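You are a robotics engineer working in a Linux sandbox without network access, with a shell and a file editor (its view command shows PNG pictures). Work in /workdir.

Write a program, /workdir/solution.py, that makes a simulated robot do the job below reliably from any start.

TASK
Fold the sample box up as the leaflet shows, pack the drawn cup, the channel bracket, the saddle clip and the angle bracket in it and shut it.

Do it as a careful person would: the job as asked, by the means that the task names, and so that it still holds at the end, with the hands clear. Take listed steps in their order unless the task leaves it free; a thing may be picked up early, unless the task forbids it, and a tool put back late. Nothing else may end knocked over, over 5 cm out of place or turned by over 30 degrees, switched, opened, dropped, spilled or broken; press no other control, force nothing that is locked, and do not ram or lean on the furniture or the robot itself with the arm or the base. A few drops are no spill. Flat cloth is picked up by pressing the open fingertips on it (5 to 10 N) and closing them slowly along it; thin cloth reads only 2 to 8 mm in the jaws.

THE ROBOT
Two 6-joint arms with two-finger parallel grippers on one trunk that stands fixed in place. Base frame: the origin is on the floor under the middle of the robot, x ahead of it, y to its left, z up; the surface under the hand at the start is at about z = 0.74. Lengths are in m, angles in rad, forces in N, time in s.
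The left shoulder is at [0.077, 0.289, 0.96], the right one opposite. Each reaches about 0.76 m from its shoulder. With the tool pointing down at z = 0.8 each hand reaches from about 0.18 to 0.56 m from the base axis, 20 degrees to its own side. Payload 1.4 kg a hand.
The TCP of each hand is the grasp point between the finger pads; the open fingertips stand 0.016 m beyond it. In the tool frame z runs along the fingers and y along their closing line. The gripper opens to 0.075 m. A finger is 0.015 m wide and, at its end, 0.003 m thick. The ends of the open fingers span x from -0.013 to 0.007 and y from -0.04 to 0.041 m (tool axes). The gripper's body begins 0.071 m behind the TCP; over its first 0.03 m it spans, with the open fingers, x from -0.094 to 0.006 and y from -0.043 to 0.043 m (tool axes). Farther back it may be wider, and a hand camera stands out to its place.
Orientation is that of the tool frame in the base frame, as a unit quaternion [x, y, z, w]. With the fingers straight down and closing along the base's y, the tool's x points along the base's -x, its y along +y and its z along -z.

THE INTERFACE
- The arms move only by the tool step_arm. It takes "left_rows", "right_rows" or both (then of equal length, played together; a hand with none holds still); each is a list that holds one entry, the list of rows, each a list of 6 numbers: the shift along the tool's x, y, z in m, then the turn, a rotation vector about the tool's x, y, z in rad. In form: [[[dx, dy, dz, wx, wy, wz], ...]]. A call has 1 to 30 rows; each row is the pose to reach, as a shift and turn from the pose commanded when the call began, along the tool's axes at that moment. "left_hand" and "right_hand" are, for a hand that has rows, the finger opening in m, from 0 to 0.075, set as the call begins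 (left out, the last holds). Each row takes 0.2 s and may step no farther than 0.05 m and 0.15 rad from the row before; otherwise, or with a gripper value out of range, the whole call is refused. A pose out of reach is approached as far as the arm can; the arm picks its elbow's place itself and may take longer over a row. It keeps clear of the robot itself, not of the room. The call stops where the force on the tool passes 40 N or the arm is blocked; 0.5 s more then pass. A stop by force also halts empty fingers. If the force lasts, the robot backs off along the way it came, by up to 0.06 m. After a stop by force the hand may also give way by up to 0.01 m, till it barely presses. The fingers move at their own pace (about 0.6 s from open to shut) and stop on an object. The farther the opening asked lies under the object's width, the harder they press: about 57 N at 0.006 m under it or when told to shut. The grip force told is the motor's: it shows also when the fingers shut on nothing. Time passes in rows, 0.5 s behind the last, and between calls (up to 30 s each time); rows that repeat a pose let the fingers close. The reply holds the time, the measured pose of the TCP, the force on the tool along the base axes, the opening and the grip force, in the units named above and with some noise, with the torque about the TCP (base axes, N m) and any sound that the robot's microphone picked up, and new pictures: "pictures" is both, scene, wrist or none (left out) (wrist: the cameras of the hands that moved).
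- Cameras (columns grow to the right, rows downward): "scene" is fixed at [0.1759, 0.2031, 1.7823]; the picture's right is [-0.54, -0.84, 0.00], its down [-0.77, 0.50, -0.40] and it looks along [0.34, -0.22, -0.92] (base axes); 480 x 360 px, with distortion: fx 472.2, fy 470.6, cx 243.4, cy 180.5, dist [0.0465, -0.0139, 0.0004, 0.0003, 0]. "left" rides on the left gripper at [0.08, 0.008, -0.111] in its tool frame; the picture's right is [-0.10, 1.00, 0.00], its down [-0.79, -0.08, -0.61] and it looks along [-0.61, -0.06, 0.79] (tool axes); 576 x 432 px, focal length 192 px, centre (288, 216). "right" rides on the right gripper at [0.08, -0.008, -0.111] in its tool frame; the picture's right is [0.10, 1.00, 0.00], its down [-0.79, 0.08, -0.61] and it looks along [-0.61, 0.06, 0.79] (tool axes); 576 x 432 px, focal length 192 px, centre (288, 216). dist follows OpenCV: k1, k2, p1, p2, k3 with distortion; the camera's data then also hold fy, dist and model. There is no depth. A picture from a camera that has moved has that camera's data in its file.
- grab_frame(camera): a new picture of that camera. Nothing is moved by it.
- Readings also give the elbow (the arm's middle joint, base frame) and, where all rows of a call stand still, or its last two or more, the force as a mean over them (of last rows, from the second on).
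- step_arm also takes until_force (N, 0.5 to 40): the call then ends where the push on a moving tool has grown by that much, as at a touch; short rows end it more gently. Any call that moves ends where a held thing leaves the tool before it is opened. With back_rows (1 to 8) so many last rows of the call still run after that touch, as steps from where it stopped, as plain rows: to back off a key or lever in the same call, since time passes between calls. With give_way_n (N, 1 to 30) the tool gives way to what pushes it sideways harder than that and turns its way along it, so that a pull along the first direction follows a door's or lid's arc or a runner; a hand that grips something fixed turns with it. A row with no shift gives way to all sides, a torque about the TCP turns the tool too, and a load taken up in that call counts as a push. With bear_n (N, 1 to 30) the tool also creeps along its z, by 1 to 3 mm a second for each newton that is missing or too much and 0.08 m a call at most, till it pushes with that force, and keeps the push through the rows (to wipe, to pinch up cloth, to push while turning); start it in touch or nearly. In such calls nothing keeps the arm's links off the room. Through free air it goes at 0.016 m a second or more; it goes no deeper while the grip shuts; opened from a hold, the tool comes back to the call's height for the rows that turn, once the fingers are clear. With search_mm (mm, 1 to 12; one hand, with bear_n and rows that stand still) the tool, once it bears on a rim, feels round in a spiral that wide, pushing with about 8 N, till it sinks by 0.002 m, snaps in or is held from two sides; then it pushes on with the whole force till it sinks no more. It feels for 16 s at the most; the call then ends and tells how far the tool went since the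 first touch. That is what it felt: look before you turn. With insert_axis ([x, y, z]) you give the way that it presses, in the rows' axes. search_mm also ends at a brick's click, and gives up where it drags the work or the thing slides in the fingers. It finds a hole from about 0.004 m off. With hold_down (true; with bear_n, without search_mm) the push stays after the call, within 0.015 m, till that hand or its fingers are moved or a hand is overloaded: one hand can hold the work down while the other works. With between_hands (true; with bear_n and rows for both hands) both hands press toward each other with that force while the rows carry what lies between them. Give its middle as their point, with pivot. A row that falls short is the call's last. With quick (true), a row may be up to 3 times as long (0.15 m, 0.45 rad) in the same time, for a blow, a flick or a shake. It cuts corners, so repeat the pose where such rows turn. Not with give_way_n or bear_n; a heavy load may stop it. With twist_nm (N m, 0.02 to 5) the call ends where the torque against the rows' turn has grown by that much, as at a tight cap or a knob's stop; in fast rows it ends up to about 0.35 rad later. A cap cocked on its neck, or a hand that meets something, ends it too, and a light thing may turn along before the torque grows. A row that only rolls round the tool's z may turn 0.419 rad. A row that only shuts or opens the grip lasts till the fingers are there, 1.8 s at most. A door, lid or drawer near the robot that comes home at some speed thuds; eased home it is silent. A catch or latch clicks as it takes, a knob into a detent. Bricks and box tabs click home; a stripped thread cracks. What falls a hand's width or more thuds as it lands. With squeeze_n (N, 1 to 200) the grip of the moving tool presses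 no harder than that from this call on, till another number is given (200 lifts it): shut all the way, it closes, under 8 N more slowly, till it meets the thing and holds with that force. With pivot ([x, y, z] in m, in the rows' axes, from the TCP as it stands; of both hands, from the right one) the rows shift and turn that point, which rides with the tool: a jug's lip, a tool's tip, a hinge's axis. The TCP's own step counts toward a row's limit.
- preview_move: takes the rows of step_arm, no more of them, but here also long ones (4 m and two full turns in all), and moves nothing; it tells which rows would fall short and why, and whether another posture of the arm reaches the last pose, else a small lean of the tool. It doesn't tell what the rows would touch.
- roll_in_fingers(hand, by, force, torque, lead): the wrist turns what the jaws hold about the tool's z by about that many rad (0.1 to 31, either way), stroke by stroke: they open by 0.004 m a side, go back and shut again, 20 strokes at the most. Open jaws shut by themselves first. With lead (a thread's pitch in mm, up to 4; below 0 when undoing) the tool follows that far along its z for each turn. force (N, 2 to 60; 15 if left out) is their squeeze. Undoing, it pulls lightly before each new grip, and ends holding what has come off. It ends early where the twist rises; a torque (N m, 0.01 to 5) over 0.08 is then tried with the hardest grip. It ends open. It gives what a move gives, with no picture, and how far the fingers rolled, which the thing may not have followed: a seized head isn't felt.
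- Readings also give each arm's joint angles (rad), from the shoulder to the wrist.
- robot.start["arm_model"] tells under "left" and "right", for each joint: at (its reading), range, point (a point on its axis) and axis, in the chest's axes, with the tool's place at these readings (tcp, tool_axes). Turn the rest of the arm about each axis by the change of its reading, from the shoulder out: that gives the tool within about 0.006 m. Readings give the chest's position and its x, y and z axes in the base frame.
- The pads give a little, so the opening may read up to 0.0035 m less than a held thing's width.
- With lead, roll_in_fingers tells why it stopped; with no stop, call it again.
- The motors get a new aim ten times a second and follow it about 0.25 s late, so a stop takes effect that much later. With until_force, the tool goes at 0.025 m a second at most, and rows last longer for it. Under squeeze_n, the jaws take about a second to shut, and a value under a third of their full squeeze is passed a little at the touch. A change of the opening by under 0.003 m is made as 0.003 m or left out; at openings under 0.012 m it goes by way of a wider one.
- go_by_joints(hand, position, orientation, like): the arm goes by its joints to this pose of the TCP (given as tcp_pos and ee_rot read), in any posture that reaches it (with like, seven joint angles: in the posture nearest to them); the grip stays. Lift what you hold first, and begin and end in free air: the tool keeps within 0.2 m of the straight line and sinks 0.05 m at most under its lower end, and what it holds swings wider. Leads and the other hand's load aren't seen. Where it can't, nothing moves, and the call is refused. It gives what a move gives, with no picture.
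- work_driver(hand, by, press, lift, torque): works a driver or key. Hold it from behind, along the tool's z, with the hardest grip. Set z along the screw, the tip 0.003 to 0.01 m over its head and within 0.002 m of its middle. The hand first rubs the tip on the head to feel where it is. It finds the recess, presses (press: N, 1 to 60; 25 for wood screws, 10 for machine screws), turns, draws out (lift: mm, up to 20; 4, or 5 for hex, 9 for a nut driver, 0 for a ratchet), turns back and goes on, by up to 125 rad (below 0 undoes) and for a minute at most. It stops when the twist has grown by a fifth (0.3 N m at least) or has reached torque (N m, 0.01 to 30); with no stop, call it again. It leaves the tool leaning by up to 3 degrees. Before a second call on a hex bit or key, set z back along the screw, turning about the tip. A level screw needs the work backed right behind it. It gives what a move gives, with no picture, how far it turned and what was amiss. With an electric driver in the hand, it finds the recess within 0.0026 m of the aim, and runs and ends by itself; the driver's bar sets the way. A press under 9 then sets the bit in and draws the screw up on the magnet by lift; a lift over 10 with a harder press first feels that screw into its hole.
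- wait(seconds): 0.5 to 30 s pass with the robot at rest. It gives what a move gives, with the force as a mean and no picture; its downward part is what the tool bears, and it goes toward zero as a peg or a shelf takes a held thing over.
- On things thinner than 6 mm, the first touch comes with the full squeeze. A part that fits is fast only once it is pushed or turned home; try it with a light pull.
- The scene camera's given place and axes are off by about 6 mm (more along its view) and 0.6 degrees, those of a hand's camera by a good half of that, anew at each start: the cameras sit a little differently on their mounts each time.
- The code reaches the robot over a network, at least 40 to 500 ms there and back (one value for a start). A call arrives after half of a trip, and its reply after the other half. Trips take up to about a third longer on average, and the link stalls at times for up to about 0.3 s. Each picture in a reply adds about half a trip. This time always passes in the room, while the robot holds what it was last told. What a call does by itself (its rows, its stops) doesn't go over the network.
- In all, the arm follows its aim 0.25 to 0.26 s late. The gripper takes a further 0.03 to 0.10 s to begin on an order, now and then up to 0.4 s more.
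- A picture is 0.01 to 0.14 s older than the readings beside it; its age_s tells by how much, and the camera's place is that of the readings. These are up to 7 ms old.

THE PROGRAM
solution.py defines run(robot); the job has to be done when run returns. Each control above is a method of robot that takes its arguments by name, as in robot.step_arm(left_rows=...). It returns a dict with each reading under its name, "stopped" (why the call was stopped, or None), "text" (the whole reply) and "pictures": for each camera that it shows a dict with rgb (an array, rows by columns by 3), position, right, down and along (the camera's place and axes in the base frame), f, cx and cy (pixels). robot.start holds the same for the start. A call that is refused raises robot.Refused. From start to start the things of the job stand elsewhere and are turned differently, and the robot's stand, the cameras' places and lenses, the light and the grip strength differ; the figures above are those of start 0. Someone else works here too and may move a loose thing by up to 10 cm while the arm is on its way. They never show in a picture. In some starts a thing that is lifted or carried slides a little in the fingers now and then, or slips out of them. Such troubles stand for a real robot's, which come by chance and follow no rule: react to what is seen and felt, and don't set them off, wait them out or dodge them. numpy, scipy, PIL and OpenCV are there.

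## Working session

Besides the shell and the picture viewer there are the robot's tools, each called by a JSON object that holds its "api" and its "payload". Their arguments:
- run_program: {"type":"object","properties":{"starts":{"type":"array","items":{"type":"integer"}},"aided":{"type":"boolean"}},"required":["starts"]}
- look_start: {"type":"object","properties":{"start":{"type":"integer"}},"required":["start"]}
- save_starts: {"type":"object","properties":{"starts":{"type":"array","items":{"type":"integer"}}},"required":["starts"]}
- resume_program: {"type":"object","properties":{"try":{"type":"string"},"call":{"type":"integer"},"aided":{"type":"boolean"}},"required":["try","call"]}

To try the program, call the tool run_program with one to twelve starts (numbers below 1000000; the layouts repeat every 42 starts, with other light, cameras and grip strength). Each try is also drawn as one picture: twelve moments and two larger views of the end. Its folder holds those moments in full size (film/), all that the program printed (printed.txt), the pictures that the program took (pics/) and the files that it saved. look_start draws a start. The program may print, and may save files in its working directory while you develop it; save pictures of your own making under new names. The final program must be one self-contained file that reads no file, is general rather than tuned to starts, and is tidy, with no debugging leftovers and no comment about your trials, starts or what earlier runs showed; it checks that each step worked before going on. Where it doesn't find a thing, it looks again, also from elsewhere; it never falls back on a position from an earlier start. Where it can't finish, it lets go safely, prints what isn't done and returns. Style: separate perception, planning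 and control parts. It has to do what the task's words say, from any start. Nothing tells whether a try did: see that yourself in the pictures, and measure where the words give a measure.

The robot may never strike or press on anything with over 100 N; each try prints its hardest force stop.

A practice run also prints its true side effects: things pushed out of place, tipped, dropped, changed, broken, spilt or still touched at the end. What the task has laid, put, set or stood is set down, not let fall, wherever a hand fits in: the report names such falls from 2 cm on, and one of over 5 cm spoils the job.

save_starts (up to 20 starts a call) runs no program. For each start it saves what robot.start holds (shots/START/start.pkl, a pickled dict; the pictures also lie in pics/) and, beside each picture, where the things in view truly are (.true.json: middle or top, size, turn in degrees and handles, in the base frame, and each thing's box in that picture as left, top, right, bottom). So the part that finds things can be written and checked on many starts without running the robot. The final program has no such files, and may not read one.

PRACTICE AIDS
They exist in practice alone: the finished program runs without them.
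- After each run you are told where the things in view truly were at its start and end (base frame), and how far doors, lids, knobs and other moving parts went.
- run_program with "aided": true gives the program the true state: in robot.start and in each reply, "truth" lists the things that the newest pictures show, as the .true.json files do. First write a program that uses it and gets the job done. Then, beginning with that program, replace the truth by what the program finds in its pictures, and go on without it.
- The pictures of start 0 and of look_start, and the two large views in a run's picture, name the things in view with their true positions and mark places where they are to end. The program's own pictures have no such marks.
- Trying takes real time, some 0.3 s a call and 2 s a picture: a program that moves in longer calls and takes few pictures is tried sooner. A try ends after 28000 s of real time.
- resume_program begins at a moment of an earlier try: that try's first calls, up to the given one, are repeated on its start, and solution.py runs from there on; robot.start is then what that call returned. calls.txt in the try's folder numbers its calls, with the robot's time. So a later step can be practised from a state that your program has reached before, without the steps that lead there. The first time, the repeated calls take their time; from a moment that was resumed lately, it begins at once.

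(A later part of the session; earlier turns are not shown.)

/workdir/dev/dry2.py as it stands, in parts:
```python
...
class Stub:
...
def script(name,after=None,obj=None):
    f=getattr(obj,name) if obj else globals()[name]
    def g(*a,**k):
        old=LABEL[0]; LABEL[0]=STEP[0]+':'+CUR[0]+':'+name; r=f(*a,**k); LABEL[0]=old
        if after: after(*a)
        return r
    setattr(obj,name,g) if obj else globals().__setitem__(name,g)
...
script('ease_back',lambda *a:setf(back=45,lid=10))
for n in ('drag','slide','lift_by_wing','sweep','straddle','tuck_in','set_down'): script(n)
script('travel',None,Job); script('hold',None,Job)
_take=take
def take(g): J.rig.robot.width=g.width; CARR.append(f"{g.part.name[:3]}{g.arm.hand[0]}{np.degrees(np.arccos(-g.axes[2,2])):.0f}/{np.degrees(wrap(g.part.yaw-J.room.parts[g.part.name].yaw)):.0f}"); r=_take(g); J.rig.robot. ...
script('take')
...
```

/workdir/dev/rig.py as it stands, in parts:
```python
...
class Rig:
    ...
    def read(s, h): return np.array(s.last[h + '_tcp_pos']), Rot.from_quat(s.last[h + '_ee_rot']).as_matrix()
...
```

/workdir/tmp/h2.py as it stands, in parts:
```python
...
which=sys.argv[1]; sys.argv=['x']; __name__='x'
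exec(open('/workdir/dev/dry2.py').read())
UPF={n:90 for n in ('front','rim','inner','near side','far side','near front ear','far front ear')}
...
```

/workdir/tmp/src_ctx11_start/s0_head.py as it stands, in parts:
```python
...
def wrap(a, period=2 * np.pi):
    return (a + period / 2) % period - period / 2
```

```bash
cd /workdir && cat src/s7_control.py src/s8_plan.py
```

```text
# ======================================================================================== control

JOINT_LAG = np.array([0.004, 0.013, 0.010, 0.009, 0.008, 0.007])
JOINT_STIFFNESS = np.array([80.0, 80, 80, 10, 10, 10])
COMMAND_LOW, COMMAND_HIGH = np.maximum(JOINT_LOW + 0.01, (-9, -9, 0.38, -9, -9, -9)), JOINT_HIGH - 0.01
MOST_LEAD = 0.12
NO_FORCE = np.zeros(3)


class Stopped(Trouble):
    """The robot ended a move before its last row."""


class Rig:
    """Both arms and the newest readings."""

    def __init__(self, robot, calibration):
        self.robot, self.calibration, self.reading = robot, calibration, robot.start
        self.arms, self.clicks = {hand: Arm(self, hand) for hand in SIDE}, 0

    def call(self, control, **arguments):
        reply = getattr(self.robot, control)(**arguments)
        self.clicks += str(reply.get('heard')).count('click')
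        self.reading = {**self.reading, **reply}
        for hand, arm in self.arms.items():
            arm.adrift |= hand + ' hand out of reach' in reply['text']
        return self.reading

    def wait(self, seconds):
        self.call('wait', seconds=seconds)

    def steady(self):
        """Waits until the arms have stopped swinging."""
        for _ in range(5):
            before = [arm.read_pose()[0] for arm in self.arms.values()]
            self.wait(0.5)
            if np.linalg.norm([arm.read_pose()[0] for arm in self.arms.values()] - np.array(before)) < 0.0012:
                return

    def move(self, ways, step=0.035, turn=0.11, gaps=None, hold=0, **options):
        """Moves arms together through their waypoints, {arm: [(place, axes) or (place, axes, force), ...]}."""
        paths = {arm: arm.path(way, step, turn) for arm, way in ways.items()}
        length = max(map(len, paths.values())) + hold
        aims = [{arm: arm.aim(*path[min(i, len(path) - 1)]) for arm, path in paths.items()} for i in range(length)]
        options.update({arm.hand + '_hand': float(gap) for arm, gap in (gaps or {}).items()})
        while aims:
            aims = self.play(within_row_limits(aims), options)
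            options = {}

    def play(self, aims, options):
        """Commands the first of the poses, [{arm: (place, axes)}, ...], in one call. Gives those that are left."""
        rows, kept = aims[:20], {arm: arm.command for arm in self.arms.values()}
        for arm in rows[0]:
            (p0, R0), arm.command = arm.command, rows[-1][arm]
            options[arm.hand + '_rows'] = [[np.r_[(p - p0) @ R0, turn_between(R0, R)].tolist() for p, R in (row[arm] for row in rows)]]
        reply = self.call('step_arm', **options)
        if not reply['stopped']:
            return aims[20:]
        row = re.search(r'stopped in row (\d+).*left the tool', reply['text'])
        if row and not any(arm.loaded for arm in kept):
            # Card that slides out of the fingers is no reason to stop, but the stop has made both arms slack.
            for arm in kept:
                arm.command, arm.adrift = arm.read_pose(), True
            return [{**kept, **aim} for aim in aims[int(row[1]) - 1:]]
        for arm in kept:
            arm.take_reading()
        raise Stopped(reply['stopped'])


def within_row_limits(aims):
    """Puts poses in between wherever one lies too far from the one before."""
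    rows = [{arm: arm.command for arm in aims[0]}]
    for aim in aims:
        last = rows[-1]
        strides = {arm: (p - last[arm][0], turn_between(last[arm][1], R)) for arm, (p, R) in aim.items()}
        count = 1 + int(max(max(np.linalg.norm(shift) / 0.048, np.linalg.norm(spin) / 0.14) for shift, spin in strides.values()))
        rows += [{arm: (last[arm][0] + shift * k / count, last[arm][1] @ rotation(spin * k / count)) for arm, (shift, spin) in strides.items()}
                 for k in range(1, count + 1)]
    return rows[1:]


class Arm:
    """One soft arm. Its goal is the place of a chosen point of the hand, the tool's axes and the force to push with there.

    The commands lead the goal by the joints' friction and by what the joints give under that force,
    but not so far that the robot takes the arm for blocked.
    """

    def __init__(self, rig, hand):
        self.rig, self.hand, self.point = rig, hand, TIP
        self.wobble = np.zeros(6)
        self.take_reading()

    def read_pose(self):
        reading = self.rig.reading
        return np.array(reading[self.hand + '_tcp_pos']), Rotation.from_quat(reading[self.hand + '_ee_rot']).as_matrix()

    def take_reading(self):
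        self.command, self.loaded = self.read_pose(), False
        self.drift, self.trim, self.adrift = np.zeros(6), np.zeros(6), True
        self.goal, self.q_goal = (*self.pose(), NO_FORCE), self.joints

    @property
    def other(self):
        return next(arm for arm in self.rig.arms.values() if arm is not self)

    @property
    def joints(self):
        return np.delete(self.rig.reading[self.hand + '_joint angles'], 2)

    @property
    def opening(self):
        return self.rig.reading[self.hand + '_finger_gap']

    def joint_error(self, q):
        return self.rig.calibration.joint_error(self.hand, q, self.drift) + self.wobble

    def posture(self):
        return Posture(self.hand, self.joints + self.joint_error(self.joints))

    def pose(self):
        posture = self.posture()
        return posture.p + posture.R @ self.point, posture.R

    def balls(self):
        return self.posture().balls(self.opening)

    def slack(self, p, R):
        """How far (rad) the joints stay from their limits with the chosen point at p."""
        q, slack = joints_for(self.hand, p - R @ self.point, R)
        q = q - self.joint_error(q)
        return min(slack, (q - COMMAND_LOW).min(), (COMMAND_HIGH - q).min())

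    def use_point(self, point):
        p, R, force = self.goal
        self.goal, self.point = (p + R @ (point - self.point), R, force), np.asarray(point, float)

    def path(self, way, step, turn):
        path = [self.goal]
        for p, R, *push in way:
            (p0, R0, force0), force = path[-1], np.asarray(push[0], float) if push else NO_FORCE
            spin = turn_between(R0, R)
            count = 1 + int(0.999 * max(np.linalg.norm(p - p0) / step, np.linalg.norm(spin) / turn, np.linalg.norm(force - force0) / 3))
            path += [(p0 + (p - p0) * k, R0 @ rotation(spin * k), force0 + (force - force0) * k) for k in np.arange(1, count + 1) / count]
        return path[1:]

    def aim(self, p, R, force):
        """Takes this as the goal and gives the pose to command for it."""
        q = joints_for(self.hand, p - R @ self.point, R)[0]
        posture = Posture(self.hand, q)
        give = posture.jacobian(p)[:3].T @ force / JOINT_STIFFNESS
        give *= MOST_LEAD / max(MOST_LEAD, np.linalg.norm(posture.jacobian(posture.p)[:3] @ give))
        self.drift = np.clip(self.drift + (q - self.joint_error(q) - self.q_goal) / 0.003, -1, 1)
        q = np.clip(q - self.joint_error(q), COMMAND_LOW, COMMAND_HIGH)
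        self.goal, self.q_goal = (p, R, force), q
        command = Posture(self.hand, np.clip(q + JOINT_LAG * self.drift + self.trim + give, COMMAND_LOW, COMMAND_HIGH))
        return command.p, command.R

    def move(self, *way, gap=None, **options):
        self.rig.move({self: way or [self.goal]}, gaps=None if gap is None else {self: gap}, **options)

    def rise(self, height, **options):
        """Stops pushing, then goes straight up."""
        p, R, _ = self.goal
        self.move((p, R), (p + UP * height, R), **options)

    def settle(self):
        """In free air: works off what friction has left of the way to the goal."""
        for _ in range(3):
            if np.linalg.norm(self.pose()[0] - self.goal[0]) < 0.0012:
                break
            miss = self.q_goal - self.joints
            clear = abs(miss) > 0.0012
            self.trim = self.trim + np.where(clear & (miss * self.drift > 0) & (abs(self.drift) > 0.9), miss, 0)
            self.drift = np.where(clear, np.sign(miss), self.drift)
            self.move()
        self.trim = self.trim * 0.5

    def lack(self, *ways):
        """The further force along each of these ways that would bring the chosen point to its goal."""
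        place, ways = self.pose()[0], np.array(ways)
        jacobian = ways @ self.posture().jacobian(place)[:3]
        return np.linalg.solve(jacobian / JOINT_STIFFNESS @ jacobian.T, ways @ (self.goal[0] - place))

    def anchor(self):
        """In free air: after rows that fell short, commands a pose outright, so that the next rows start from a known one."""
        p, R = self.command
        self.trim = np.zeros(6)
        if self.adrift:
            try:
                self.rig.call('go_by_joints', hand=self.hand, position=p.tolist(), orientation=Rotation.from_matrix(R).as_quat().tolist())
                self.adrift = False
            except self.rig.robot.Refused:
                pass


# ======================================================================================== planning: paths

class Room:
    """All that is known to stand on the table."""

    def __init__(self):
        self.table, self.box, self.parts = None, None, {}

    def move_box(self, box):
        """Takes the box's new state; what it holds goes with it."""
        self.parts.update({name: part.moved(self.box, box) for name, part in self.parts.items() if self.box.holds(part)})
        self.box = box

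    def on_floor(self, place):
        """The place on the table, or on the card where that lies flat."""
        depth = self.box.first_hit(np.r_[place[:2], TABLE + 0.008], -UP[None])[0][0]
        return np.r_[place[:2], TABLE + CARD * (depth < 1)]

    def gap_to(self, balls, without=None, floor=0.0):
        """The room round spheres, with the table taken higher by floor. The fingertips' small ones may touch it."""
        bottom = balls[:, 2] - balls[:, 3] - TABLE
        if self.table is None:
            return bottom.min() - PART_HEIGHT
        low = balls[bottom < max(0.26, bottom.min() + 0.01)]
        others = np.vstack([self.table.tall] + [part.balls() for name, part in self.parts.items() if name != without])
        return min(bottom[balls[:, 3] > 0.0085].min() - floor, self.box.gap_to(low), balls_apart(low, others))


def rest_pose(hand):
    return np.array([0.3, 0.42 * SIDE[hand], TABLE + 0.17]), frame((0.25, 0, -1), (-1, 0, 0))


RESTING = {hand: Posture(hand, joints_for(hand, *rest_pose(hand))[0]).balls(FULL_GAP) for hand in SIDE}


def survey_poses(hand, box):
    """Poses from which a hand's camera sees the blank, spread so that they tell the joints' errors apart."""
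    middle, mirrored = np.clip(box.at(0, 70, 0), (0.33, -0.04, TABLE), (0.42, 0.04, TABLE)), np.array([1, SIDE[hand], 1])
    for shift, z, x in (((0.0, 0.12, 0.14), (0, 0, -1), (-1, 0, 0)),
                        ((0.0, 0.24, 0.13), (0, 0, -1), (-0.2, 1, 0)),
                        ((-0.02, 0.16, 0.08), (0.1, -0.7, -1), (0, 1, 0)),
                        ((0.04, 0.1, 0.09), (0, -1.1, -1), (-1, 0, 0)),
                        ((-0.04, 0.11, 0.07), (-0.25, 0, -1), (-1, 0, 0)),
                        ((-0.04, -0.02, 0.1), (0.1, 0, -1), (-1, -1.2, 0)),
                        ((-0.03, 0.13, 0.1), (0.2, 0.45, -1), (-1, 0, 0)),
                        ((-0.06, 0.06, 0.13), (0.45, -0.2, -1), (-1, 0, 0)),
                        ((0.03, 0.2, 0.22), (0.35, -0.1, -1), (-1, 0.6, 0))):
        yield middle + shift * mirrored, frame(z * mirrored, x * mirrored)


def viewpoints(hand, place):
    """Poses from which a hand's camera sees a place on the table past the shelf, each from another side."""
    out, poses = (place - shoulder(hand)) * (1, 1, 0), {}
    usual = (-max(0.03, np.linalg.norm(out) - 0.46) * unit(out), 0.3)
    for (shift, tilt), turn in itertools.product((usual, ((0.04, 0, 0), 0), ((0.1, 0, 0), -0.3), ((0.14, 0, 0), -0.4)), (0, 0.9, -0.9)):
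        p, R = np.r_[(place + shift)[:2], TABLE + 0.09], frame(tilt * unit(out) - UP, -rz(turn) @ out)
        q, slack = joints_for(hand, p - R @ TIP, R)
        eye = p + R @ CAMERA_BALLS[-1, :3]
        in_sight = unit(place - eye) @ R @ CAMERA_WAY > 0.72 and not behind_shelf(eye, place - eye, 0.025)
        if in_sight and slack > 0.02 and trunk_gap(Posture(hand, q).balls(FULL_GAP)) > 0.01:
            poses.setdefault(turn, (p, R))
    return list(poses.values())


def clearance(arm, p, R, room, gap, load=None, without=None, floor=0.0):
    """The room that is left round an arm in a pose, beyond what the other arm and the trunk need. load: spheres in the tool's axes.

    When a part is to be handled (without), the other arm is taken to be at rest by then.
    """
    posture = Posture(arm.hand, np.clip(joints_for(arm.hand, p - R @ arm.point, R)[0], COMMAND_LOW, COMMAND_HIGH))
    balls = posture.balls(gap)
    if load is not None:
        balls = np.vstack([balls, np.c_[posture.p + load[:, :3] @ posture.R.T, load[:, 3]]])
    other = RESTING[arm.other.hand] if without else arm.other.balls()
    return min(room.gap_to(balls, without, floor), balls_apart(balls, other) - 0.015, trunk_gap(balls) - 0.005)


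def route(arm, p, R, room, gap, load=None):
    """Waypoints that go over to p while the joints turn evenly, no higher than what is in the way demands."""
    p0, R0, _ = arm.goal
    q0, q1 = (joints_for(arm.hand, place - axes @ arm.point, axes)[0] for place, axes in ((p0, R0), (p, R)))
    shares = np.linspace(0, 1, 2 + int(max(np.linalg.norm(p - p0) / 0.03, abs(q1 - q0).max() / 0.09)))
    turning = [R0] + [Posture(arm.hand, q0 + (q1 - q0) * share).R for share in shares[1:-1]] + [R]
    places, heights = p0 + (p - p0) * shares[:, None], []
    for place, axes in zip(places, turning):
        merits = {}
        for height in np.arange(max(place[2], TABLE + 0.036), max(place[2] + 0.01, TABLE + 0.27), 0.012):
            merits[height] = clearance(arm, np.r_[place[:2], height], axes, room, gap, load, floor=PART_HEIGHT) - 0.02 * (height - place[2])
            if merits[height] > 0.014 - 0.02 * (height - place[2]):
                break
        heights.append(max(merits, key=merits.get))
    raised = np.where(np.array(heights) > places[:, 2], heights, 0)
    raised = np.maximum(raised, np.maximum(np.r_[raised[1:], 0], np.r_[0, raised[:-1]]))
    raised = np.minimum(np.maximum.accumulate(raised), np.maximum.accumulate(raised[::-1])[::-1])
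    places[:, 2] = np.maximum(places[:, 2], raised)
    return [*zip(places, turning), (p, R)]


# ======================================================================================== planning: places for the box

# For each stage: the best x and y of the base's middle, the least x, the table needed before that middle, and how y gives way with x.
STATIONS = {'far side': (0.385, -0.05, 0.32, 0.079, -1.0), 'walls': (0.385, -0.05, 0.355, 0.079, -1.0), 'back ears': (0.385, -0.05, 0.355, 0.05, 2.5),
            'lid': (0.39, -0.15, 0.345, 0.079, 0.3), 'shut': (0.385, -0.02, 0.35, 0.055, 0.0)}


def station(box, table, work):
    """Where the box should stand for a stage of the work: in both arms' reach, off the leaflet, with table under what they press on."""
    x, y, least, support, slant = STATIONS[work]
    goal = box.changed((x, y * box.mirror), 0.0)
    while goal.gap_to(table.tall) < 0.03 and goal.middle[0] > least:
        goal = goal.changed(goal.middle - (0.005, 0, 0))
    goal = goal.changed(goal.middle + max(0, support - table.inset(goal.middle)) * np.array([1, slant * box.mirror, 0]))
    return goal.changed(goal.middle + (snag(goal, table, work, 0.005), 0, 0))


def snag(box, table, work, margin=0.0):
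    """How far along x the box must shift, lest a finger that hooks its near panel catch the table's edge instead."""
    edge = {'walls': (-137.6, -55), 'lid': (-125, 249)}.get(work)
    if edge is None:
        return 0.0
    inset = table.inset(box.at(*edge, 0))
    back, ahead = -0.004 - margin - inset, 0.021 + margin - inset
    return min(back, ahead, key=abs) if back < 0 < ahead else 0.0


def swept_area(box, goals):
    """Points of the table that the card covers on its way to these places, one after the other."""
    points = []
    for goal in goals:
        points += [box.towards(goal, share).faces()[::3] for share in np.linspace(0, 1, 6)]
        box = goal
    return np.vstack(points)[:, :2]


def plan_drag(front_arm, lid_arm, room, goal):
    """A stroke of two hands pressed on the flat blank, which follows them only in part.

    Gives {arm: (start, end, axes)} and the box as it should lie afterwards.
    """
    box, follows, strokes = room.box, 0.65, {}
    share = min(1, 0.07 / max(np.linalg.norm(goal.at(0, y, 0) - box.at(0, y, 0)) for y in (-160, 240)))
    after = box.towards(goal, share)
    for arm, ys in ((front_arm, (-158, -110, -55)), (lid_arm, (245, 205, 165))):
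        options = []
        for x, y, tilt, turn in itertools.product((0, -45, 45), ys, (0, -0.25, 0.25, 0.5, 0.8), (0, -0.7, 0.7)):
            before, way = box.at(x, y, 3), (after.at(x, y, 3) - box.at(x, y, 3)) / follows
            ends = [before + way * (k - (1 - follows) / 2) for k in (0, 1)]
            out = unit((before - shoulder(arm.hand)) * (1, 1, 0))
            R = frame(tilt * out - UP, -rz(turn) @ out)
            merit = (min(0.25, *(arm.slack(p + height * UP, R) for p in ends for height in (0, 0.05))) - 0.1 * abs(tilt) - 0.03 * abs(turn)
                     + 10 * min(room.table.inset(np.array(ends)).min() - 0.03, 0) - 0.001 * abs(y - ys[0]) - 0.0005 * abs(x))
            options.append((merit, (*ends, R)))
        options = sorted(options, key=lambda option: -option[0])[:20]
        strokes[arm] = max(options, key=lambda option: option[0] + 20 * min(0, *(
            clearance(arm, p + 0.012 * UP, option[1][2], room, 0) - 0.008 for p in option[1][:2])))[1]
    return strokes, after


# ======================================================================================== planning: grips on the parts

class Grip:
    """A hand's hold on a part, which may fall short of the best point. Closing jaws turn the part by twist; part tells how it stands then."""

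    def __init__(self, arm, part, point, angle, width, tilt, short, twist):
        self.arm, self.width = arm, width
        self.part = Part(part.name, part.to_room(point) - rz(part.yaw + twist) @ point, part.yaw + twist)
        out = heading(angle + np.pi / 2)
        self.place = point + out * (0.006 * np.tan(tilt) - short) + UP * np.interp(abs(tilt), rad([0, 49, 53]), (0.0045, 0.0085, 0.012))
        self.axes = frame(out * np.tan(tilt) - UP, -out)
        self.gap = min(FULL_GAP, width + 0.024 + 0.045 * abs(twist))
        self.effort = 0.25 * abs(tilt) + 0.5 * abs(twist) + 20 * short

    def pose(self, part, height=0.0):
        return part.to_room(self.place) + height * UP, rz(part.yaw) @ self.axes

    def load(self):
        """The part as spheres in the tool's axes."""
        p, R = self.pose(self.part)
        return np.c_[(self.part.balls()[:, :3] - p) @ R + TIP, self.part.balls()[:, 3]]


def grips_on(part, arms, room):
    """The grips that an arm reaches without touching anything else, the easiest first."""
    grips = []
    for arm, (rank, (point, angle, width)) in itertools.product(arms, enumerate(part.shape.grips)):
        round_part = part.shape.period < 1
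        reaches = [(tilt, 0) for tilt in rad([0, -14, 12, 24, 33, 40, 45, 49])] + [(tilt, 0.006 if round_part else 0.015) for tilt in rad([49, 53])]
        for flip, (tilt, short), twist in itertools.product((0, np.pi), reaches, rad([0] if round_part else [0, -15, 15, -30, 30])):
            grip = Grip(arm, part, point, angle + flip, width, tilt, short, twist)
            p, R = grip.pose(grip.part)
            slack = min(arm.slack(p, R), arm.slack(p + 0.025 * UP, R))
            grip.effort += (0.06 * rank * (not round_part) - min(slack, 0.25) + 0.02 * np.linalg.norm(turn_between(arm.goal[1], R))
                            + 0.3 * np.linalg.norm(p - shoulder(arm.hand)))
            if slack > 0.02:
                grips.append(grip)
    for least in (0.009, 0.002, -0.005):
        for grip in sorted(grips, key=lambda grip: grip.effort)[:120]:
            if clearance(grip.arm, *grip.pose(grip.part), room, grip.gap, without=part.name) > least:
                yield grip


def best_place(grip, room, places):
    """Of some places, [(middle, bonus), ...], the one at which the grip sets the part down best, with the part turned to suit."""
    arm, best = grip.arm, (-np.inf, None)
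    for (middle, bonus), turn in itertools.product(places, rad(np.arange(-180, 180, 15))):
        part = Part(grip.part.name, middle, grip.part.yaw + turn)
        p, R = grip.pose(part)
        slack = min(arm.slack(p, R), arm.slack(p + 0.07 * UP, R) + 0.1)
        merit = bonus + min(slack, 0.25) - 0.02 * abs(turn) + 0.3
        if slack > 0.04 and merit > best[0]:
            room_left = clearance(arm, p, R, room, grip.width + 0.012, grip.load(), without=part.name)
            merit += 20 * min(room_left - 0.015, 0)
            if room_left > -0.005 and merit > best[0]:
                best = (merit, part)
    return best[1]


def plan_carry(part, arms, room, places_for):
    """A grip on the part and the part as that grip can set it down, or None. places_for gives the places that an arm may choose from."""
    for grip in itertools.islice(grips_on(part, arms, room), 12):
        target = best_place(grip, room, places_for(grip.arm))
        if target:
            return grip, target


def parking_places(arm, part, room, area):
    """Bare places within easy reach, beside the area that the box needs; the near and roomy ones first."""
    others = np.array([other.middle for other in room.parts.values() if other.name != part.name] + [2 * UP])
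    places = []
    for x, y in itertools.product(np.arange(0.26, 0.52, 0.02), np.arange(0.24, 0.56, 0.02)):
        place = np.array([x, y * SIDE[arm.hand], TABLE])
        spare = (room.table.inset(place) - 0.04, np.linalg.norm(area - place[:2], axis=1).min() - 0.06,
                 np.linalg.norm(others - place, axis=1).min() - 0.065, 0.45 - np.linalg.norm((place - shoulder(arm.hand))[:2]))
        if min(spare) > 0:
            places.append((place, 3 * np.minimum(spare, (0.05, 0.03, 0.035, 0.03)).sum() - 0.4 * np.linalg.norm(place - part.middle)))
    return sorted(places, key=lambda entry: -entry[1])[:10]


def packing_places(arm, part, room):
    """The box's free quarters, kept clear of where the wings and the flap come down; far ones on the arm's own side first."""
    box = room.box
    others = np.array([other.middle for other in room.parts.values() if other.name != part.name] + [2 * UP])
    places = [(box.at(x, y, 3), 0.002 * x + 0.004 * y * box.mirror * SIDE[arm.hand]) for x in (36, -36) for y in (-24, 35)]
    return [(place, bonus) for place, bonus in places if np.linalg.norm(others - place, axis=1).min() > 0.042]


def well_packed(box, part):
    x, y, _ = box.local(part.to_room(part.shape.corners)).T
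    return abs(x).max() < 73 and -62 < y.min() and y.max() < 72
```

```bash
cd /workdir && cat src/s9a_moves.py
```

```text
# ======================================================================================== control: moves on card and parts

class Crease:
    """A crease as a hand works on it: a point of it, the way out over the flat panel, and the way along it to the hand's camera."""
    SITES = {'inner': ((-12, -139.4), (0, -1), (-1, 0), 46.6, 0), 'front': ((-5, -81.6), (0, -1), (-1, 0), 51, 0),
             'back': ((-15, 81.6), (0, 1), (-1, 0), 51.1, 12), 'flap': ((-12, 285.7), (0, 1), (-1, 0), 42.8, 0)}
    for end, s in ENDS.items():
        SITES.update({end + ' side': ((s * 86.6, -55), (s, 0), (0, -1), 51, 10), end + ' wing': ((s * 82.1, 249), (s, 0), (0, 1), 42.9, 12),
                      end + ' front ear': ((s * 86.6, -78.2), (s, 0), (0, -1), 51, 0), end + ' back ear': ((s * 86.6, 78.2), (s, 0), (0, 1), 51, 0)})

    def __init__(self, box, name):
        origin, outward, along, self.length, self.lean = self.SITES[name]
        self.origin, self.outward, self.along = box.at(*origin, 1.5), box.way(*outward, 0), box.way(*along, 0)

    def way(self, angle):
        return self.outward * np.cos(rad(angle)) + UP * np.sin(rad(angle))

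    def at(self, reach, angle=0, height=0):
        return self.origin + (self.way(angle) * reach + UP * height) / 1000

    def polar(self, place):
        """The angle and the reach of a place, as at() takes them."""
        out, up = (place - self.origin) @ self.outward, (place - self.origin) @ UP
        return 90 - np.degrees(np.arctan2(out, up)), 1000 * np.hypot(out, up)

    def tool(self, tilt):
        return frame(-self.way(90 + tilt) * np.cos(rad(self.lean)) - self.along * np.sin(rad(self.lean)), self.along)

    def fingertip(self, gap, outer):
        """The lowest corner of the finger on the panel's side of the hand, or of the other one."""
        return np.array([0.004 * (self.lean > 0), np.sign(self.tool(0)[:, 1] @ self.outward) * (gap if outer else -gap) / 2, TIP[2]])

    def beyond(self, wall, bend, reach):
        """A place on the outer face of the panel that follows this crease's wall, when the two are bent against each other."""
        return self.at(self.length, wall) + (reach * self.way(wall + bend) + 1.5 * self.way(wall + bend - 90)) / 1000

    def on_inner(self, wall, bend, reach):
        """The same for the inner wall, which follows the front wall by way of the rim."""
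        return self.beyond(wall, bend, reach) + 0.0068 * self.way(wall + bend / 2)


def press(arm, p, R, force):
    """Comes down on a place and bears on it."""
    arm.move((p + 0.01 * UP, R))
    arm.settle()
    arm.move((p, R), (p, R, force), step=0.008, hold=1)


def drag(rig, strokes):
    """Presses both hands' closed fingertips on the flat blank and takes it along."""
    down = -9 * UP
    rig.move({arm: [(start + 0.02 * UP, R), (start, R), (start, R, down)] for arm, (start, _, R) in strokes.items()}, step=0.01, hold=1)
    pulls = {arm: down + 5 * unit(end - start) for arm, (start, end, _) in strokes.items()}
    rig.move({arm: [(start, R, pulls[arm]), (end, R, pulls[arm])] for arm, (start, end, R) in strokes.items()}, step=0.012, hold=1)
    ends = {arm: (np.r_[arm.pose()[0][:2], end[2]], R) for arm, (_, end, R) in strokes.items()}
    rig.move({arm: [(p, R, down), (p, R), (p + 0.06 * UP, R)] for arm, (p, R) in ends.items()})


def wall_pose(box, name, height=0):
    """The pose for pinching the front wall or the far side from above."""
    return box.at(*{'front': (0, -78.2), 'far side': (86.6, -10)}[name], 36 + height), Crease(box, name).tool(0)


def slide(arm, box, name, goal):
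    """Pinches a standing wall and slides the box to the goal by it."""
    arm.move(wall_pose(box, name, 40), wall_pose(box, name), gap=0.035, step=0.015)
    arm.settle()
    arm.move(gap=0.0, squeeze_n=30, hold=6)
    arm.move(*[wall_pose(box.towards(goal, share), name) for share in np.linspace(0, 1, 5)], step=0.015, turn=0.05, hold=1)
    arm.settle()
    arm.move(gap=0.035, squeeze_n=200, hold=2)
    arm.rise(0.06)


def stroke(arm, crease, angle, behind, tilt):
    """One fingertip holds the card down behind the crease; the other hooks the flat panel's cut edge, and the hand tips it up.

    Tells whether the edge stayed on the finger.
    """
    gap = min(FULL_GAP, (crease.length + behind + 7) / 1000)
    p, level, tipped, force = crease.at(-behind, 0, 1.5), crease.tool(tilt), crease.tool(angle), -25 * UP
    pull = force - 3 * crease.outward
    arm.use_point(crease.fingertip(gap, outer=False))
    arm.move((p + 0.02 * UP, level), gap=gap)
    arm.anchor()
    press(arm, p, level, force)
    # The outer fingertip sticks on the table until the tipping has eased it, so the tipping begins slowly.
    arm.point = crease.fingertip(gap - 0.006, outer=False)
    arm.move((p, level, pull), (p, crease.tool(5), pull), gap=0.02, squeeze_n=12, turn=0.01)
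    arm.point = crease.fingertip(max(arm.opening, gap - 0.01), outer=False)
    arm.move((p, tipped, pull), turn=0.05, hold=8)
    hooked = arm.opening > 0.036
    arm.move((p, tipped), (p + 0.007 * UP, tipped), (p + 0.03 * UP, tipped), gap=gap, step=0.012)
    return hooked


def loosen(arm, crease, angles, behind):
    """Strokes a flat panel up to each of the angles, after which its edge stays clear of the table."""
    for angle in angles:
        if not any(stroke(arm, crease, angle, behind, tilt) for tilt in (-3.2, -4.8, -2)):
            raise Trouble('the finger slips off the edge of the card')


def push_over(arm, crease, start, top):
    """Gets a fingertip under a raised panel's edge and pushes it far past upright, so that it springs back to about upright."""
    gap, R, length = (crease.length + 8) / 1000, crease.tool(0), crease.length
    height = length * np.sin(rad(start))

    def tip(angle):
        depth = np.clip(height - 4, 0 if angle < 60 else 10, 12)
        return (crease.at(length, angle, -depth) if angle < 90 else crease.at(length - depth, angle)) + 0.0015 * crease.way(angle - 90)

    arm.use_point(crease.fingertip(gap, outer=True))
    arm.move((crease.at(length + 6, 0, 15 + height), R), gap=gap, squeeze_n=200)
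    arm.move((tip(start) + 0.006 * crease.outward, R), step=0.01)
    arm.settle()
    onward = 0.0
    for i, angle in enumerate([start, *np.arange(start + 10, 76, 12)]):
        onward += 2.5 * (i == 1)
        arm.move((tip(angle), R, onward * crease.way(angle + 90) - np.interp(angle, (20, 70), (7, 2)) * crease.way(angle)), step=0.006)
        onward = np.clip(onward + 0.8 * arm.lack(crease.way(angle + 90))[0] * (i > 0), 0, 8)
    onward, inward, radius, aim, dwell = max(onward, 3), 2.0, length - 10, None, 0
    for _ in range(20):
        now, reach = crease.polar(arm.pose()[0])
        dwell += now > top - 3 or dwell > 0
        if dwell > 4:
            break
        onward = np.clip(onward + (0 if aim is None else np.clip(0.25 * (aim - now), -2, 1.8)), 0, 15)
        inward, aim = np.clip(inward + 0.3 * (reach - radius), -5, 5), min(now + 12, top)
        arm.move((crease.at(radius, aim), R, onward * crease.way(now + 96) - inward * crease.way(now)), step=0.006, hold=3 * (dwell > 0))
    arm.move(*[(tip(angle) + 0.006 * crease.way(angle - 90), R) for angle in np.arange(top, 65, -12)], step=0.012)
    arm.rise(0.03)


def ear_pose(box, name, angle, side=88, height=0, turn=None):
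    """The pose for pinching an ear from above. The hand is turned to suit the ear's fold, or else by turn."""
    crease, s = Crease(box, name), ENDS[name.split()[0]]

    def way(fold):
        return crease.along * np.cos(rad(fold)) + crease.way(side + 90) * np.sin(rad(fold))

    return crease.at(34 + height, side) + way(angle) * (0.038 + 0.006 * s), frame(-crease.way(88), s * way(angle if turn is None else turn))


def ear_range(arm, box, name, top):
    """The first and the last fold up to top at which the wrist can follow an ear."""
    within = [angle for angle in np.arange(top, max(0, box.folds[name]) - 2, -2)[::-1] if arm.slack(*ear_pose(box, name, angle)) > 0.02]
    if len(within) < 10:
        raise Trouble(f'the {name} is out of reach')
    return within[0], within[-1]


def turn_ear(arm, box, name, top):
    """Pinches an ear and turns it far in, so that it springs back to about square."""
    now, side = box.folds[name], box.folds[name.split()[0] + ' side']
    first, last = ear_range(arm, box, name, top)
    arm.move(ear_pose(box, name, now, side, 35, first), gap=0.04, squeeze_n=200)
    arm.move(ear_pose(box, name, now, side, 0, first), step=0.015)
    arm.move(ear_pose(box, name, first, side), gap=0.0, hold=3)
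    arm.move(*[ear_pose(box, name, angle) for angle in np.linspace(first, last, 21)], turn=0.14)
    arm.rig.wait(5)
    arm.move(*[ear_pose(box, name, angle) for angle in np.linspace(last, 95, 8)], turn=0.14)
    arm.move(gap=0.024, hold=1)
    arm.move(ear_pose(box, name, 95, height=45))


class FrontLift:
    """Lifts the front wall by the inner wall's edge with the outer fingertip. Folds are (wall, bend of the inner wall against it)."""
    GAP, TILT = 0.06, -10

    def __init__(self, arm, box, depth):
        self.arm, self.crease = arm, Crease(box, 'front')
        self.R, self.start = self.crease.tool(self.TILT), (box.folds['front'], box.folds['rim'] + box.folds['inner'])
        self.depth = min(depth, self.edge(*self.start)[2] - TABLE - 0.0015)

    def edge(self, wall, bend):
        return self.crease.on_inner(wall, bend, 46.6)

    def tip(self, wall, bend):
        if wall + bend < 90 + self.TILT:
            return self.edge(wall, bend) - self.depth * self.crease.way(90 + self.TILT)
        return self.crease.on_inner(wall, bend, 46.6 - 1000 * self.depth)

    def lift(self, *stages):
        arm, crease, way = self.arm, self.crease, [np.array(self.start)]
        arm.use_point(crease.fingertip(self.GAP, outer=True))
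        arm.move((self.edge(*self.start) + 0.012 * crease.outward + 0.025 * UP, self.R), gap=self.GAP, squeeze_n=200)
        arm.move((self.tip(*self.start) + 0.007 * crease.outward, self.R), step=0.01)
        arm.settle()
        for stage in stages:
            way += list(np.linspace(way[-1], stage, 2 + int(abs(sum(stage) - sum(way[-1])) / 16))[1:])
        onward = inward = 0.0
        for i, folds in enumerate(way + way[-1:]):
            low = sum(folds) < 45
            out = unit(self.edge(*folds) - crease.origin) if low else crease.way(sum(folds))
            ahead = np.cross(np.cross(crease.outward, UP), out)
            onward, inward = onward + 1.2 * (i == 1), 4.5 if low else inward
            arm.move((self.tip(*folds), self.R, onward * ahead - inward * out), step=0.006)
            more = (arm.lack(ahead)[0] * (i > 0), 0) if low else arm.lack(ahead, -out)
            onward, inward = np.clip(onward + 0.8 * more[0], 0, 9), np.clip(inward + 0.8 * more[1], -6, 8)

    def begin(self):
        """A first lift, after which the edge stands high enough for a deeper hold."""
        self.lift((35, 35))
        self.arm.rig.wait(3)
        self.arm.move(*[(self.tip(angle, angle) + 0.008 * self.crease.way(2 * angle - 90), self.R) for angle in np.linspace(35, 16, 6)], step=0.015)
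        self.arm.move((self.arm.goal[0] + 0.04 * UP + 0.02 * self.crease.outward, self.R))

    def crease_rim(self):
        """Stands the wall up, then bends the inner wall over with a push close to the rim, so that the wall's top crease gives too."""
        self.lift((55, 25), (88, 22))
        arm, crease, top = self.arm, self.crease, self.crease.at(51, 90)
        force, aim = 3.0, None
        for _ in range(12):
            lever = arm.pose()[0] - top
            now = np.degrees(np.arctan2(-lever @ crease.outward, lever[2]))
            if now > 88:
                break
            if aim is not None:
                force = np.clip(force + (2 if now < aim - 12 else 0.7 if now < aim - 6 else -0.7 if now > aim + 3 else 0), 0, 11)
            aim = min(max(now, 0) + 18, 95)
            arm.move((top + 0.019 * crease.way(90 + aim), self.R, force * crease.way(np.interp(now, (0, 30, 72, 78), (183, 212, 277, 283)))), step=0.006, hold=1)
        arm.rig.wait(3)
        arm.move(*[(arm.goal[0] + up * UP + out * crease.outward, self.R) for up, out in ((0.01, 0), (0.03, 0.02), (0.05, 0.07))], step=0.012)


def roll_over(arm, box):
    """The inner fingertip pushes the inner wall over and down while the outer one backs the front wall.

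    Then both pinch the walls flat and slide down them, which draws the tabs into their slots.
    """
    crease, wall, bend = Crease(box, 'front'), box.folds['front'], box.folds['rim'] + box.folds['inner']
    tilt, gap, forces = np.interp(bend, (65, 100), (-12, -30)), 0.036, np.array([2.0, 0.0])
    R, upright = crease.tool(tilt), crease.tool(0)

    def push(reach, height, R, **options):
        arm.move((crease.at(reach, 0, height), R, -forces @ (UP, crease.outward)), step=0.005, **options)
        forces[:] = np.clip(forces + 0.8 * arm.lack(-UP, -crease.outward) * (1, height < 40), (0, -2), (14, 6))

    way = [crease.on_inner(*folds, 24) for folds in ((wall, bend), (wall / 2 + 45, bend + 10), (88, max(bend + 20, 75)))]
    start = way[0] + 0.018 * crease.way(wall + bend - 90)
    arm.use_point(crease.fingertip(gap, outer=False))
    arm.move((start + 0.03 * UP, R), (start, R), gap=gap, squeeze_n=200, step=0.015)
    arm.move(*[(p, R) for p in way], step=0.008)
    arm.use_point(crease.fingertip(gap, outer=True))
    for i, height in enumerate([*np.linspace(np.clip(box.local(arm.goal[0])[2] - 4, 24, 56), 24, 5), 24]):
        push(2.5, height, crease.tool(min(0, tilt + 12 + 9 * i)))
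    if arm.pose()[0][2] > TABLE + 0.04:
        raise Trouble('the inner wall does not go down')
    for gap, height in ((0.026, 20), (0.016, 16)):
        arm.point = crease.fingertip(gap, outer=True)
        push(1.5, height, upright, gap=gap, hold=2)
    arm.use_point(TIP)
    for _ in range(3):
        arm.move((crease.at(-2, 0, 16), crease.tool(-8)), gap=0.0, turn=0.035, hold=2)
        arm.move((crease.at(-3.4, 0, 16), upright), turn=0.05, hold=1)
        if arm.opening < 0.011:
            break
    arm.move(gap=0.0, squeeze_n=12, hold=3)
    for force in (10, 15, 20, 25) * (0.005 < arm.opening < 0.013):
        arm.move((crease.at(-3.4, 0, 7), upright, -force * UP), step=0.005, hold=2)
        if arm.pose()[0][2] < TABLE + 0.009:
            break
    arm.move((arm.pose()[0], upright, -4 * UP), hold=1)
    arm.move(gap=0.03, squeeze_n=200, hold=2)
    arm.rise(0.08)


def press_rim(arm, box):
    """Pushes the rim down, harder and harder, until the tabs click."""
    p, R = box.at(0, -77.5, 54), box.tool((0, 0, -1), (-1, 0, 0))
    arm.move((p + 0.03 * UP, R), gap=0.0, squeeze_n=200, hold=1)
    press(arm, p, R, -10 * UP)
    for force in (18, 25, 30):
        arm.move((p, R, -force * UP), hold=5)
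        if arm.rig.clicks > 1:
            break
    arm.rise(0.04)


def wing_pose(box, wall, bend=0, back=0):
    """The pose for pinching the near wing while the back wall and the lid stand at these folds."""
    crease, angle = Crease(box, 'back'), wall + bend
    R = frame(-crease.way(90 + 0.2 * angle), crease.way(0.2 * angle))
    return crease.beyond(wall, bend, 77) + 0.063 * crease.along + 0.0295 * crease.way(angle + 90) - R[:, 2] * back / 1000, R


def lift_by_wing(arm, box):
    """Swings the lid up by its wing, which turns between the fingers, so that it stays raised."""
    start = box.folds['back'], box.folds['lid']
    arm.move(wing_pose(box, *start, back=40), gap=0.035, squeeze_n=12)
    arm.move(wing_pose(box, *start), step=0.015)
    arm.move(gap=0.0, hold=6)
    arm.move(*[wing_pose(box, *folds) for folds in np.linspace(start, (80, 0), 13)], step=0.02)
    arm.rig.wait(5)
    arm.move(*[wing_pose(box, angle) for angle in np.linspace(80, 44, 6)], step=0.02)
    arm.move(gap=0.03, squeeze_n=200, hold=2)
    arm.move(wing_pose(box, 44, back=85))


def lid_slope(box):
    """How steeply the lid's far edge stands over the back wall's foot."""
    return box.folds['back'] + 0.75 * box.folds['lid']


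def sweep_pose(box, wall, bend):
    """The pose in which the outer fingertip bears on the lid from behind."""
    crease = Crease(box, 'back')
    if wall + bend < 85:
        return crease.beyond(wall, bend, 153) + 0.001 * crease.outward - 0.016 * crease.way(85), crease.tool(-5)
    return crease.beyond(wall, bend, 137), crease.tool(-5)


def sweep_folds(box, last):
    """The back wall's and the lid's folds on the way up from how they stand now."""
    start = np.array([box.folds['back'], box.folds['lid']])
    upright = (90, np.clip(start[1], 0, last))
    return [*np.linspace(start, upright, 2 + int(max(90 - start[0], 0) / 13)), *np.linspace(upright, (90, last), 4)[1:]]


def sweep(arm, box, last):
    """Pushes the lid up from behind until the back wall stands and the lid leans in by the last angle."""
    crease, folds = Crease(box, 'back'), sweep_folds(box, last)
    p, R = sweep_pose(box, *folds[0])
    arm.move((p + 0.016 * crease.outward + 0.04 * UP, R), (p + 0.012 * crease.outward - 0.005 * UP, R), step=0.015)
    for wall, bend in folds:
        arm.move((*sweep_pose(box, wall, bend), crease.way(wall + bend + 90) - 2 * crease.way(wall + bend) * (wall + bend < 50)), step=0.012, hold=1)


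def ease_back(arm, box, last):
    """After a sweep: lets the lid and the back wall spring back against the fingertip, and lifts off."""
    outward = Crease(box, 'back').outward
    poses = [sweep_pose(box, *folds) for folds in ((90, last), (90, 0), (70, 8), (50, 8), (40, 6))]
    arm.move(*[(p + 0.008 * outward, R) for p, R in poses], step=0.015)
    arm.move((arm.goal[0] + 0.015 * outward + 0.04 * UP, arm.goal[1]), (arm.goal[0] + 0.015 * outward + 0.1 * UP, arm.goal[1]))


def straddle_pose(box, bend):
    """The open hand across the hinge: the outer fingertip backs the back wall, the other one lies on the lid and keeps it at this fold."""
    wall, lid = np.array([83.6, 38.6]), np.array([-np.sin(rad(bend)), np.cos(rad(bend))])
    hinge = np.array([81.6, 52.6]) + 1.5 * lid[::-1] * (1, -1) - wall
    across = hinge + lid * (np.sqrt((hinge @ lid) ** 2 - hinge @ hinge + 70 ** 2) - hinge @ lid)
    return box.at(0, *wall), box.tool((0, -across[1], across[0]), (-1, 0, 0))


def straddle(arm, box):
    """After a sweep: slides the hand down to the hinge without letting the lid go."""
    p, R = straddle_pose(box, 50)
    arm.move((arm.goal[0], R))
    arm.move(*[(p + box.way(0, back, up), R) for back, up in ((0.012, 0.022), (0.014, 0), (0.002, 0))], step=0.015)
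    arm.move((*straddle_pose(box, 62), -2 * UP), turn=0.06)


def tuck_pose(box, bend, reach, tilt, force=(0, 0, 0), height=0):
    """A place on the lid for the front hand's inner fingertip, with the force to push with."""
    crease = Crease(box, 'back')
    return crease.beyond(90, bend, reach) + height / 1000 * UP, crease.tool(tilt), box.way(*force)


def tuck_in(arm, backing, box):
    """One fingertip presses the lid down while the other bends the flap in, until the flap has entered; then the lid goes flat."""
    crease, p, R = Crease(box, 'back'), *straddle_pose(box, 42)
    arm.move(tuck_pose(box, 52, 138, 0), tuck_pose(box, 60, 138, 0, (0, 0, -0.5)), tuck_pose(box, 66, 136, 0, (0, 0, -1)), step=0.012)
    down = 1.0
    for bend, reach, tilt, pull in ((66, 116, 0, 0.5), (66, 100, 0, 2.5), (66, 87, 0, 5), (67, 86, 2, 7), (71, 86, 5, 7), (76, 86, 8, 7), (80, 87, 11, 6), (80, 87, 11, 4)):
        arm.rig.move({arm: [tuck_pose(box, bend, reach, tilt, (0, pull, -down))], backing: [(p, R, box.way(0, -0.9 * pull, 0))]}, step=0.008, hold=1)
        down = np.clip(down + 0.8 * arm.lack(-UP)[0], 1, 8)
    arm.point = crease.fingertip(FULL_GAP, outer=True)
    arm.rig.move({arm: [tuck_pose(box, 80, 88, 8, (0, 0, -2.5))], backing: [(p, R)]}, gaps={arm: FULL_GAP}, hold=2)
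    arm.move(tuck_pose(box, 84, 90, 0, (0, 0, -3)), tuck_pose(box, 90, 90, -8, (0, 0, -6)), hold=3)
    arm.move(tuck_pose(box, 90, 92, -8, height=20), tuck_pose(box, 90, 108, 0, height=65), tuck_pose(box, 90, 130, 0, height=145), step=0.015)
    backing.move((p + box.way(0, 0.05, 0.05), R), (p + box.way(0, 0.1, 0.1), R))


def take(grip):
    """Closes on a part and lifts it just clear. Tells whether the fingers hold something of its width."""
    arm = grip.arm
    arm.move(grip.pose(grip.part, 0.026), gap=grip.gap)
    arm.settle()
    arm.move(grip.pose(grip.part), step=0.01)
    arm.settle()
    arm.move(gap=0.0, squeeze_n=30, hold=7)
    if not -0.005 < arm.opening - grip.width < 0.005:
        arm.move(gap=grip.gap, hold=2)
        arm.rise(0.04)
        return False
    arm.loaded = True
    arm.move(grip.pose(grip.part, 0.012), step=0.008)
    return True


def set_down(grip, target):
    """Lowers the held part until it stands, lets go and rises."""
    arm = grip.arm
    press(arm, *grip.pose(target), -1.5 * UP)
    arm.loaded = False
    arm.move(grip.pose(target), gap=grip.width + 0.011, hold=3)
    arm.move(grip.pose(target, 0.025), step=0.01)
```

```bash
cd /workdir && python3 - <<'P'
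s=open('dev/dry2.py').read()
s=s.replace("/{np.degrees(wrap(g.part.yaw-J.room.parts[g.part.name].yaw)):.0f}","")
s=s.replace("for n in ('drag','slide','lift_by_wing','sweep','straddle','tuck_in','set_down'): script(n)","for n in ('drag','slide','lift_by_wing','sweep','straddle','tuck_in','set_down'): script(n)")
open('dev/dry2.py','w').write(s)
P
(timeout 500 python3 dev/dry2.py 10 0 13 21 > tmp/d1.txt 2>&1 &) ; timeout 500 python3 dev/dry2.py 10 26 6 16; sleep 20; cat tmp/d1.txt
```

```text
26 edge 0.33 t1130 calls 539 looks 70 cpu 26 angl0 char12 sadl45 drar49 drar0 char0 sadl0 angl0
     wall::travel room -0.003; flap::travel room -0.003; lid::tuck_in arms 0.024
6 edge 0.30 t1085 calls 524 looks 68 cpu 36 sadl0 drar0 angl0 char40 drar0 char0 sadl0 angl0
     wall::travel room -0.003; flap::travel room -0.003; lid::tuck_in arms 0.024
16 edge 0.28 t1090 calls 519 looks 66 cpu 25 sadl0 angl45 char49 drar0 char0 sadl0 angl0
     wall::travel room -0.003; flap::travel room -0.003; lid::tuck_in arms 0.024
0 edge 0.25 t1080 calls 519 looks 67 cpu 25 char0 sadl0 angl45 drar0 char0 sadl0 angl0
     wall::travel room -0.003; flap::travel room -0.003; lid::tuck_in arms 0.024
13 edge 0.28 t1098 calls 525 looks 68 cpu 27 sadl0 drar0 char24 drar0 char0 sadl0 angl0
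     wall::travel room -0.003; flap::travel room -0.003; lid::tuck_in arms 0.024
21 edge 0.15 t1072 calls 510 looks 66 cpu 30 char0 drar0 drar0 char0 sadl14 angl0
     parts::travel trunk 0.009; wall::travel room -0.003; flap::travel room -0.003; flap::stroke tall 0.007; parts::take trunk -0.003; lid::tuck_in arms 0.024
```

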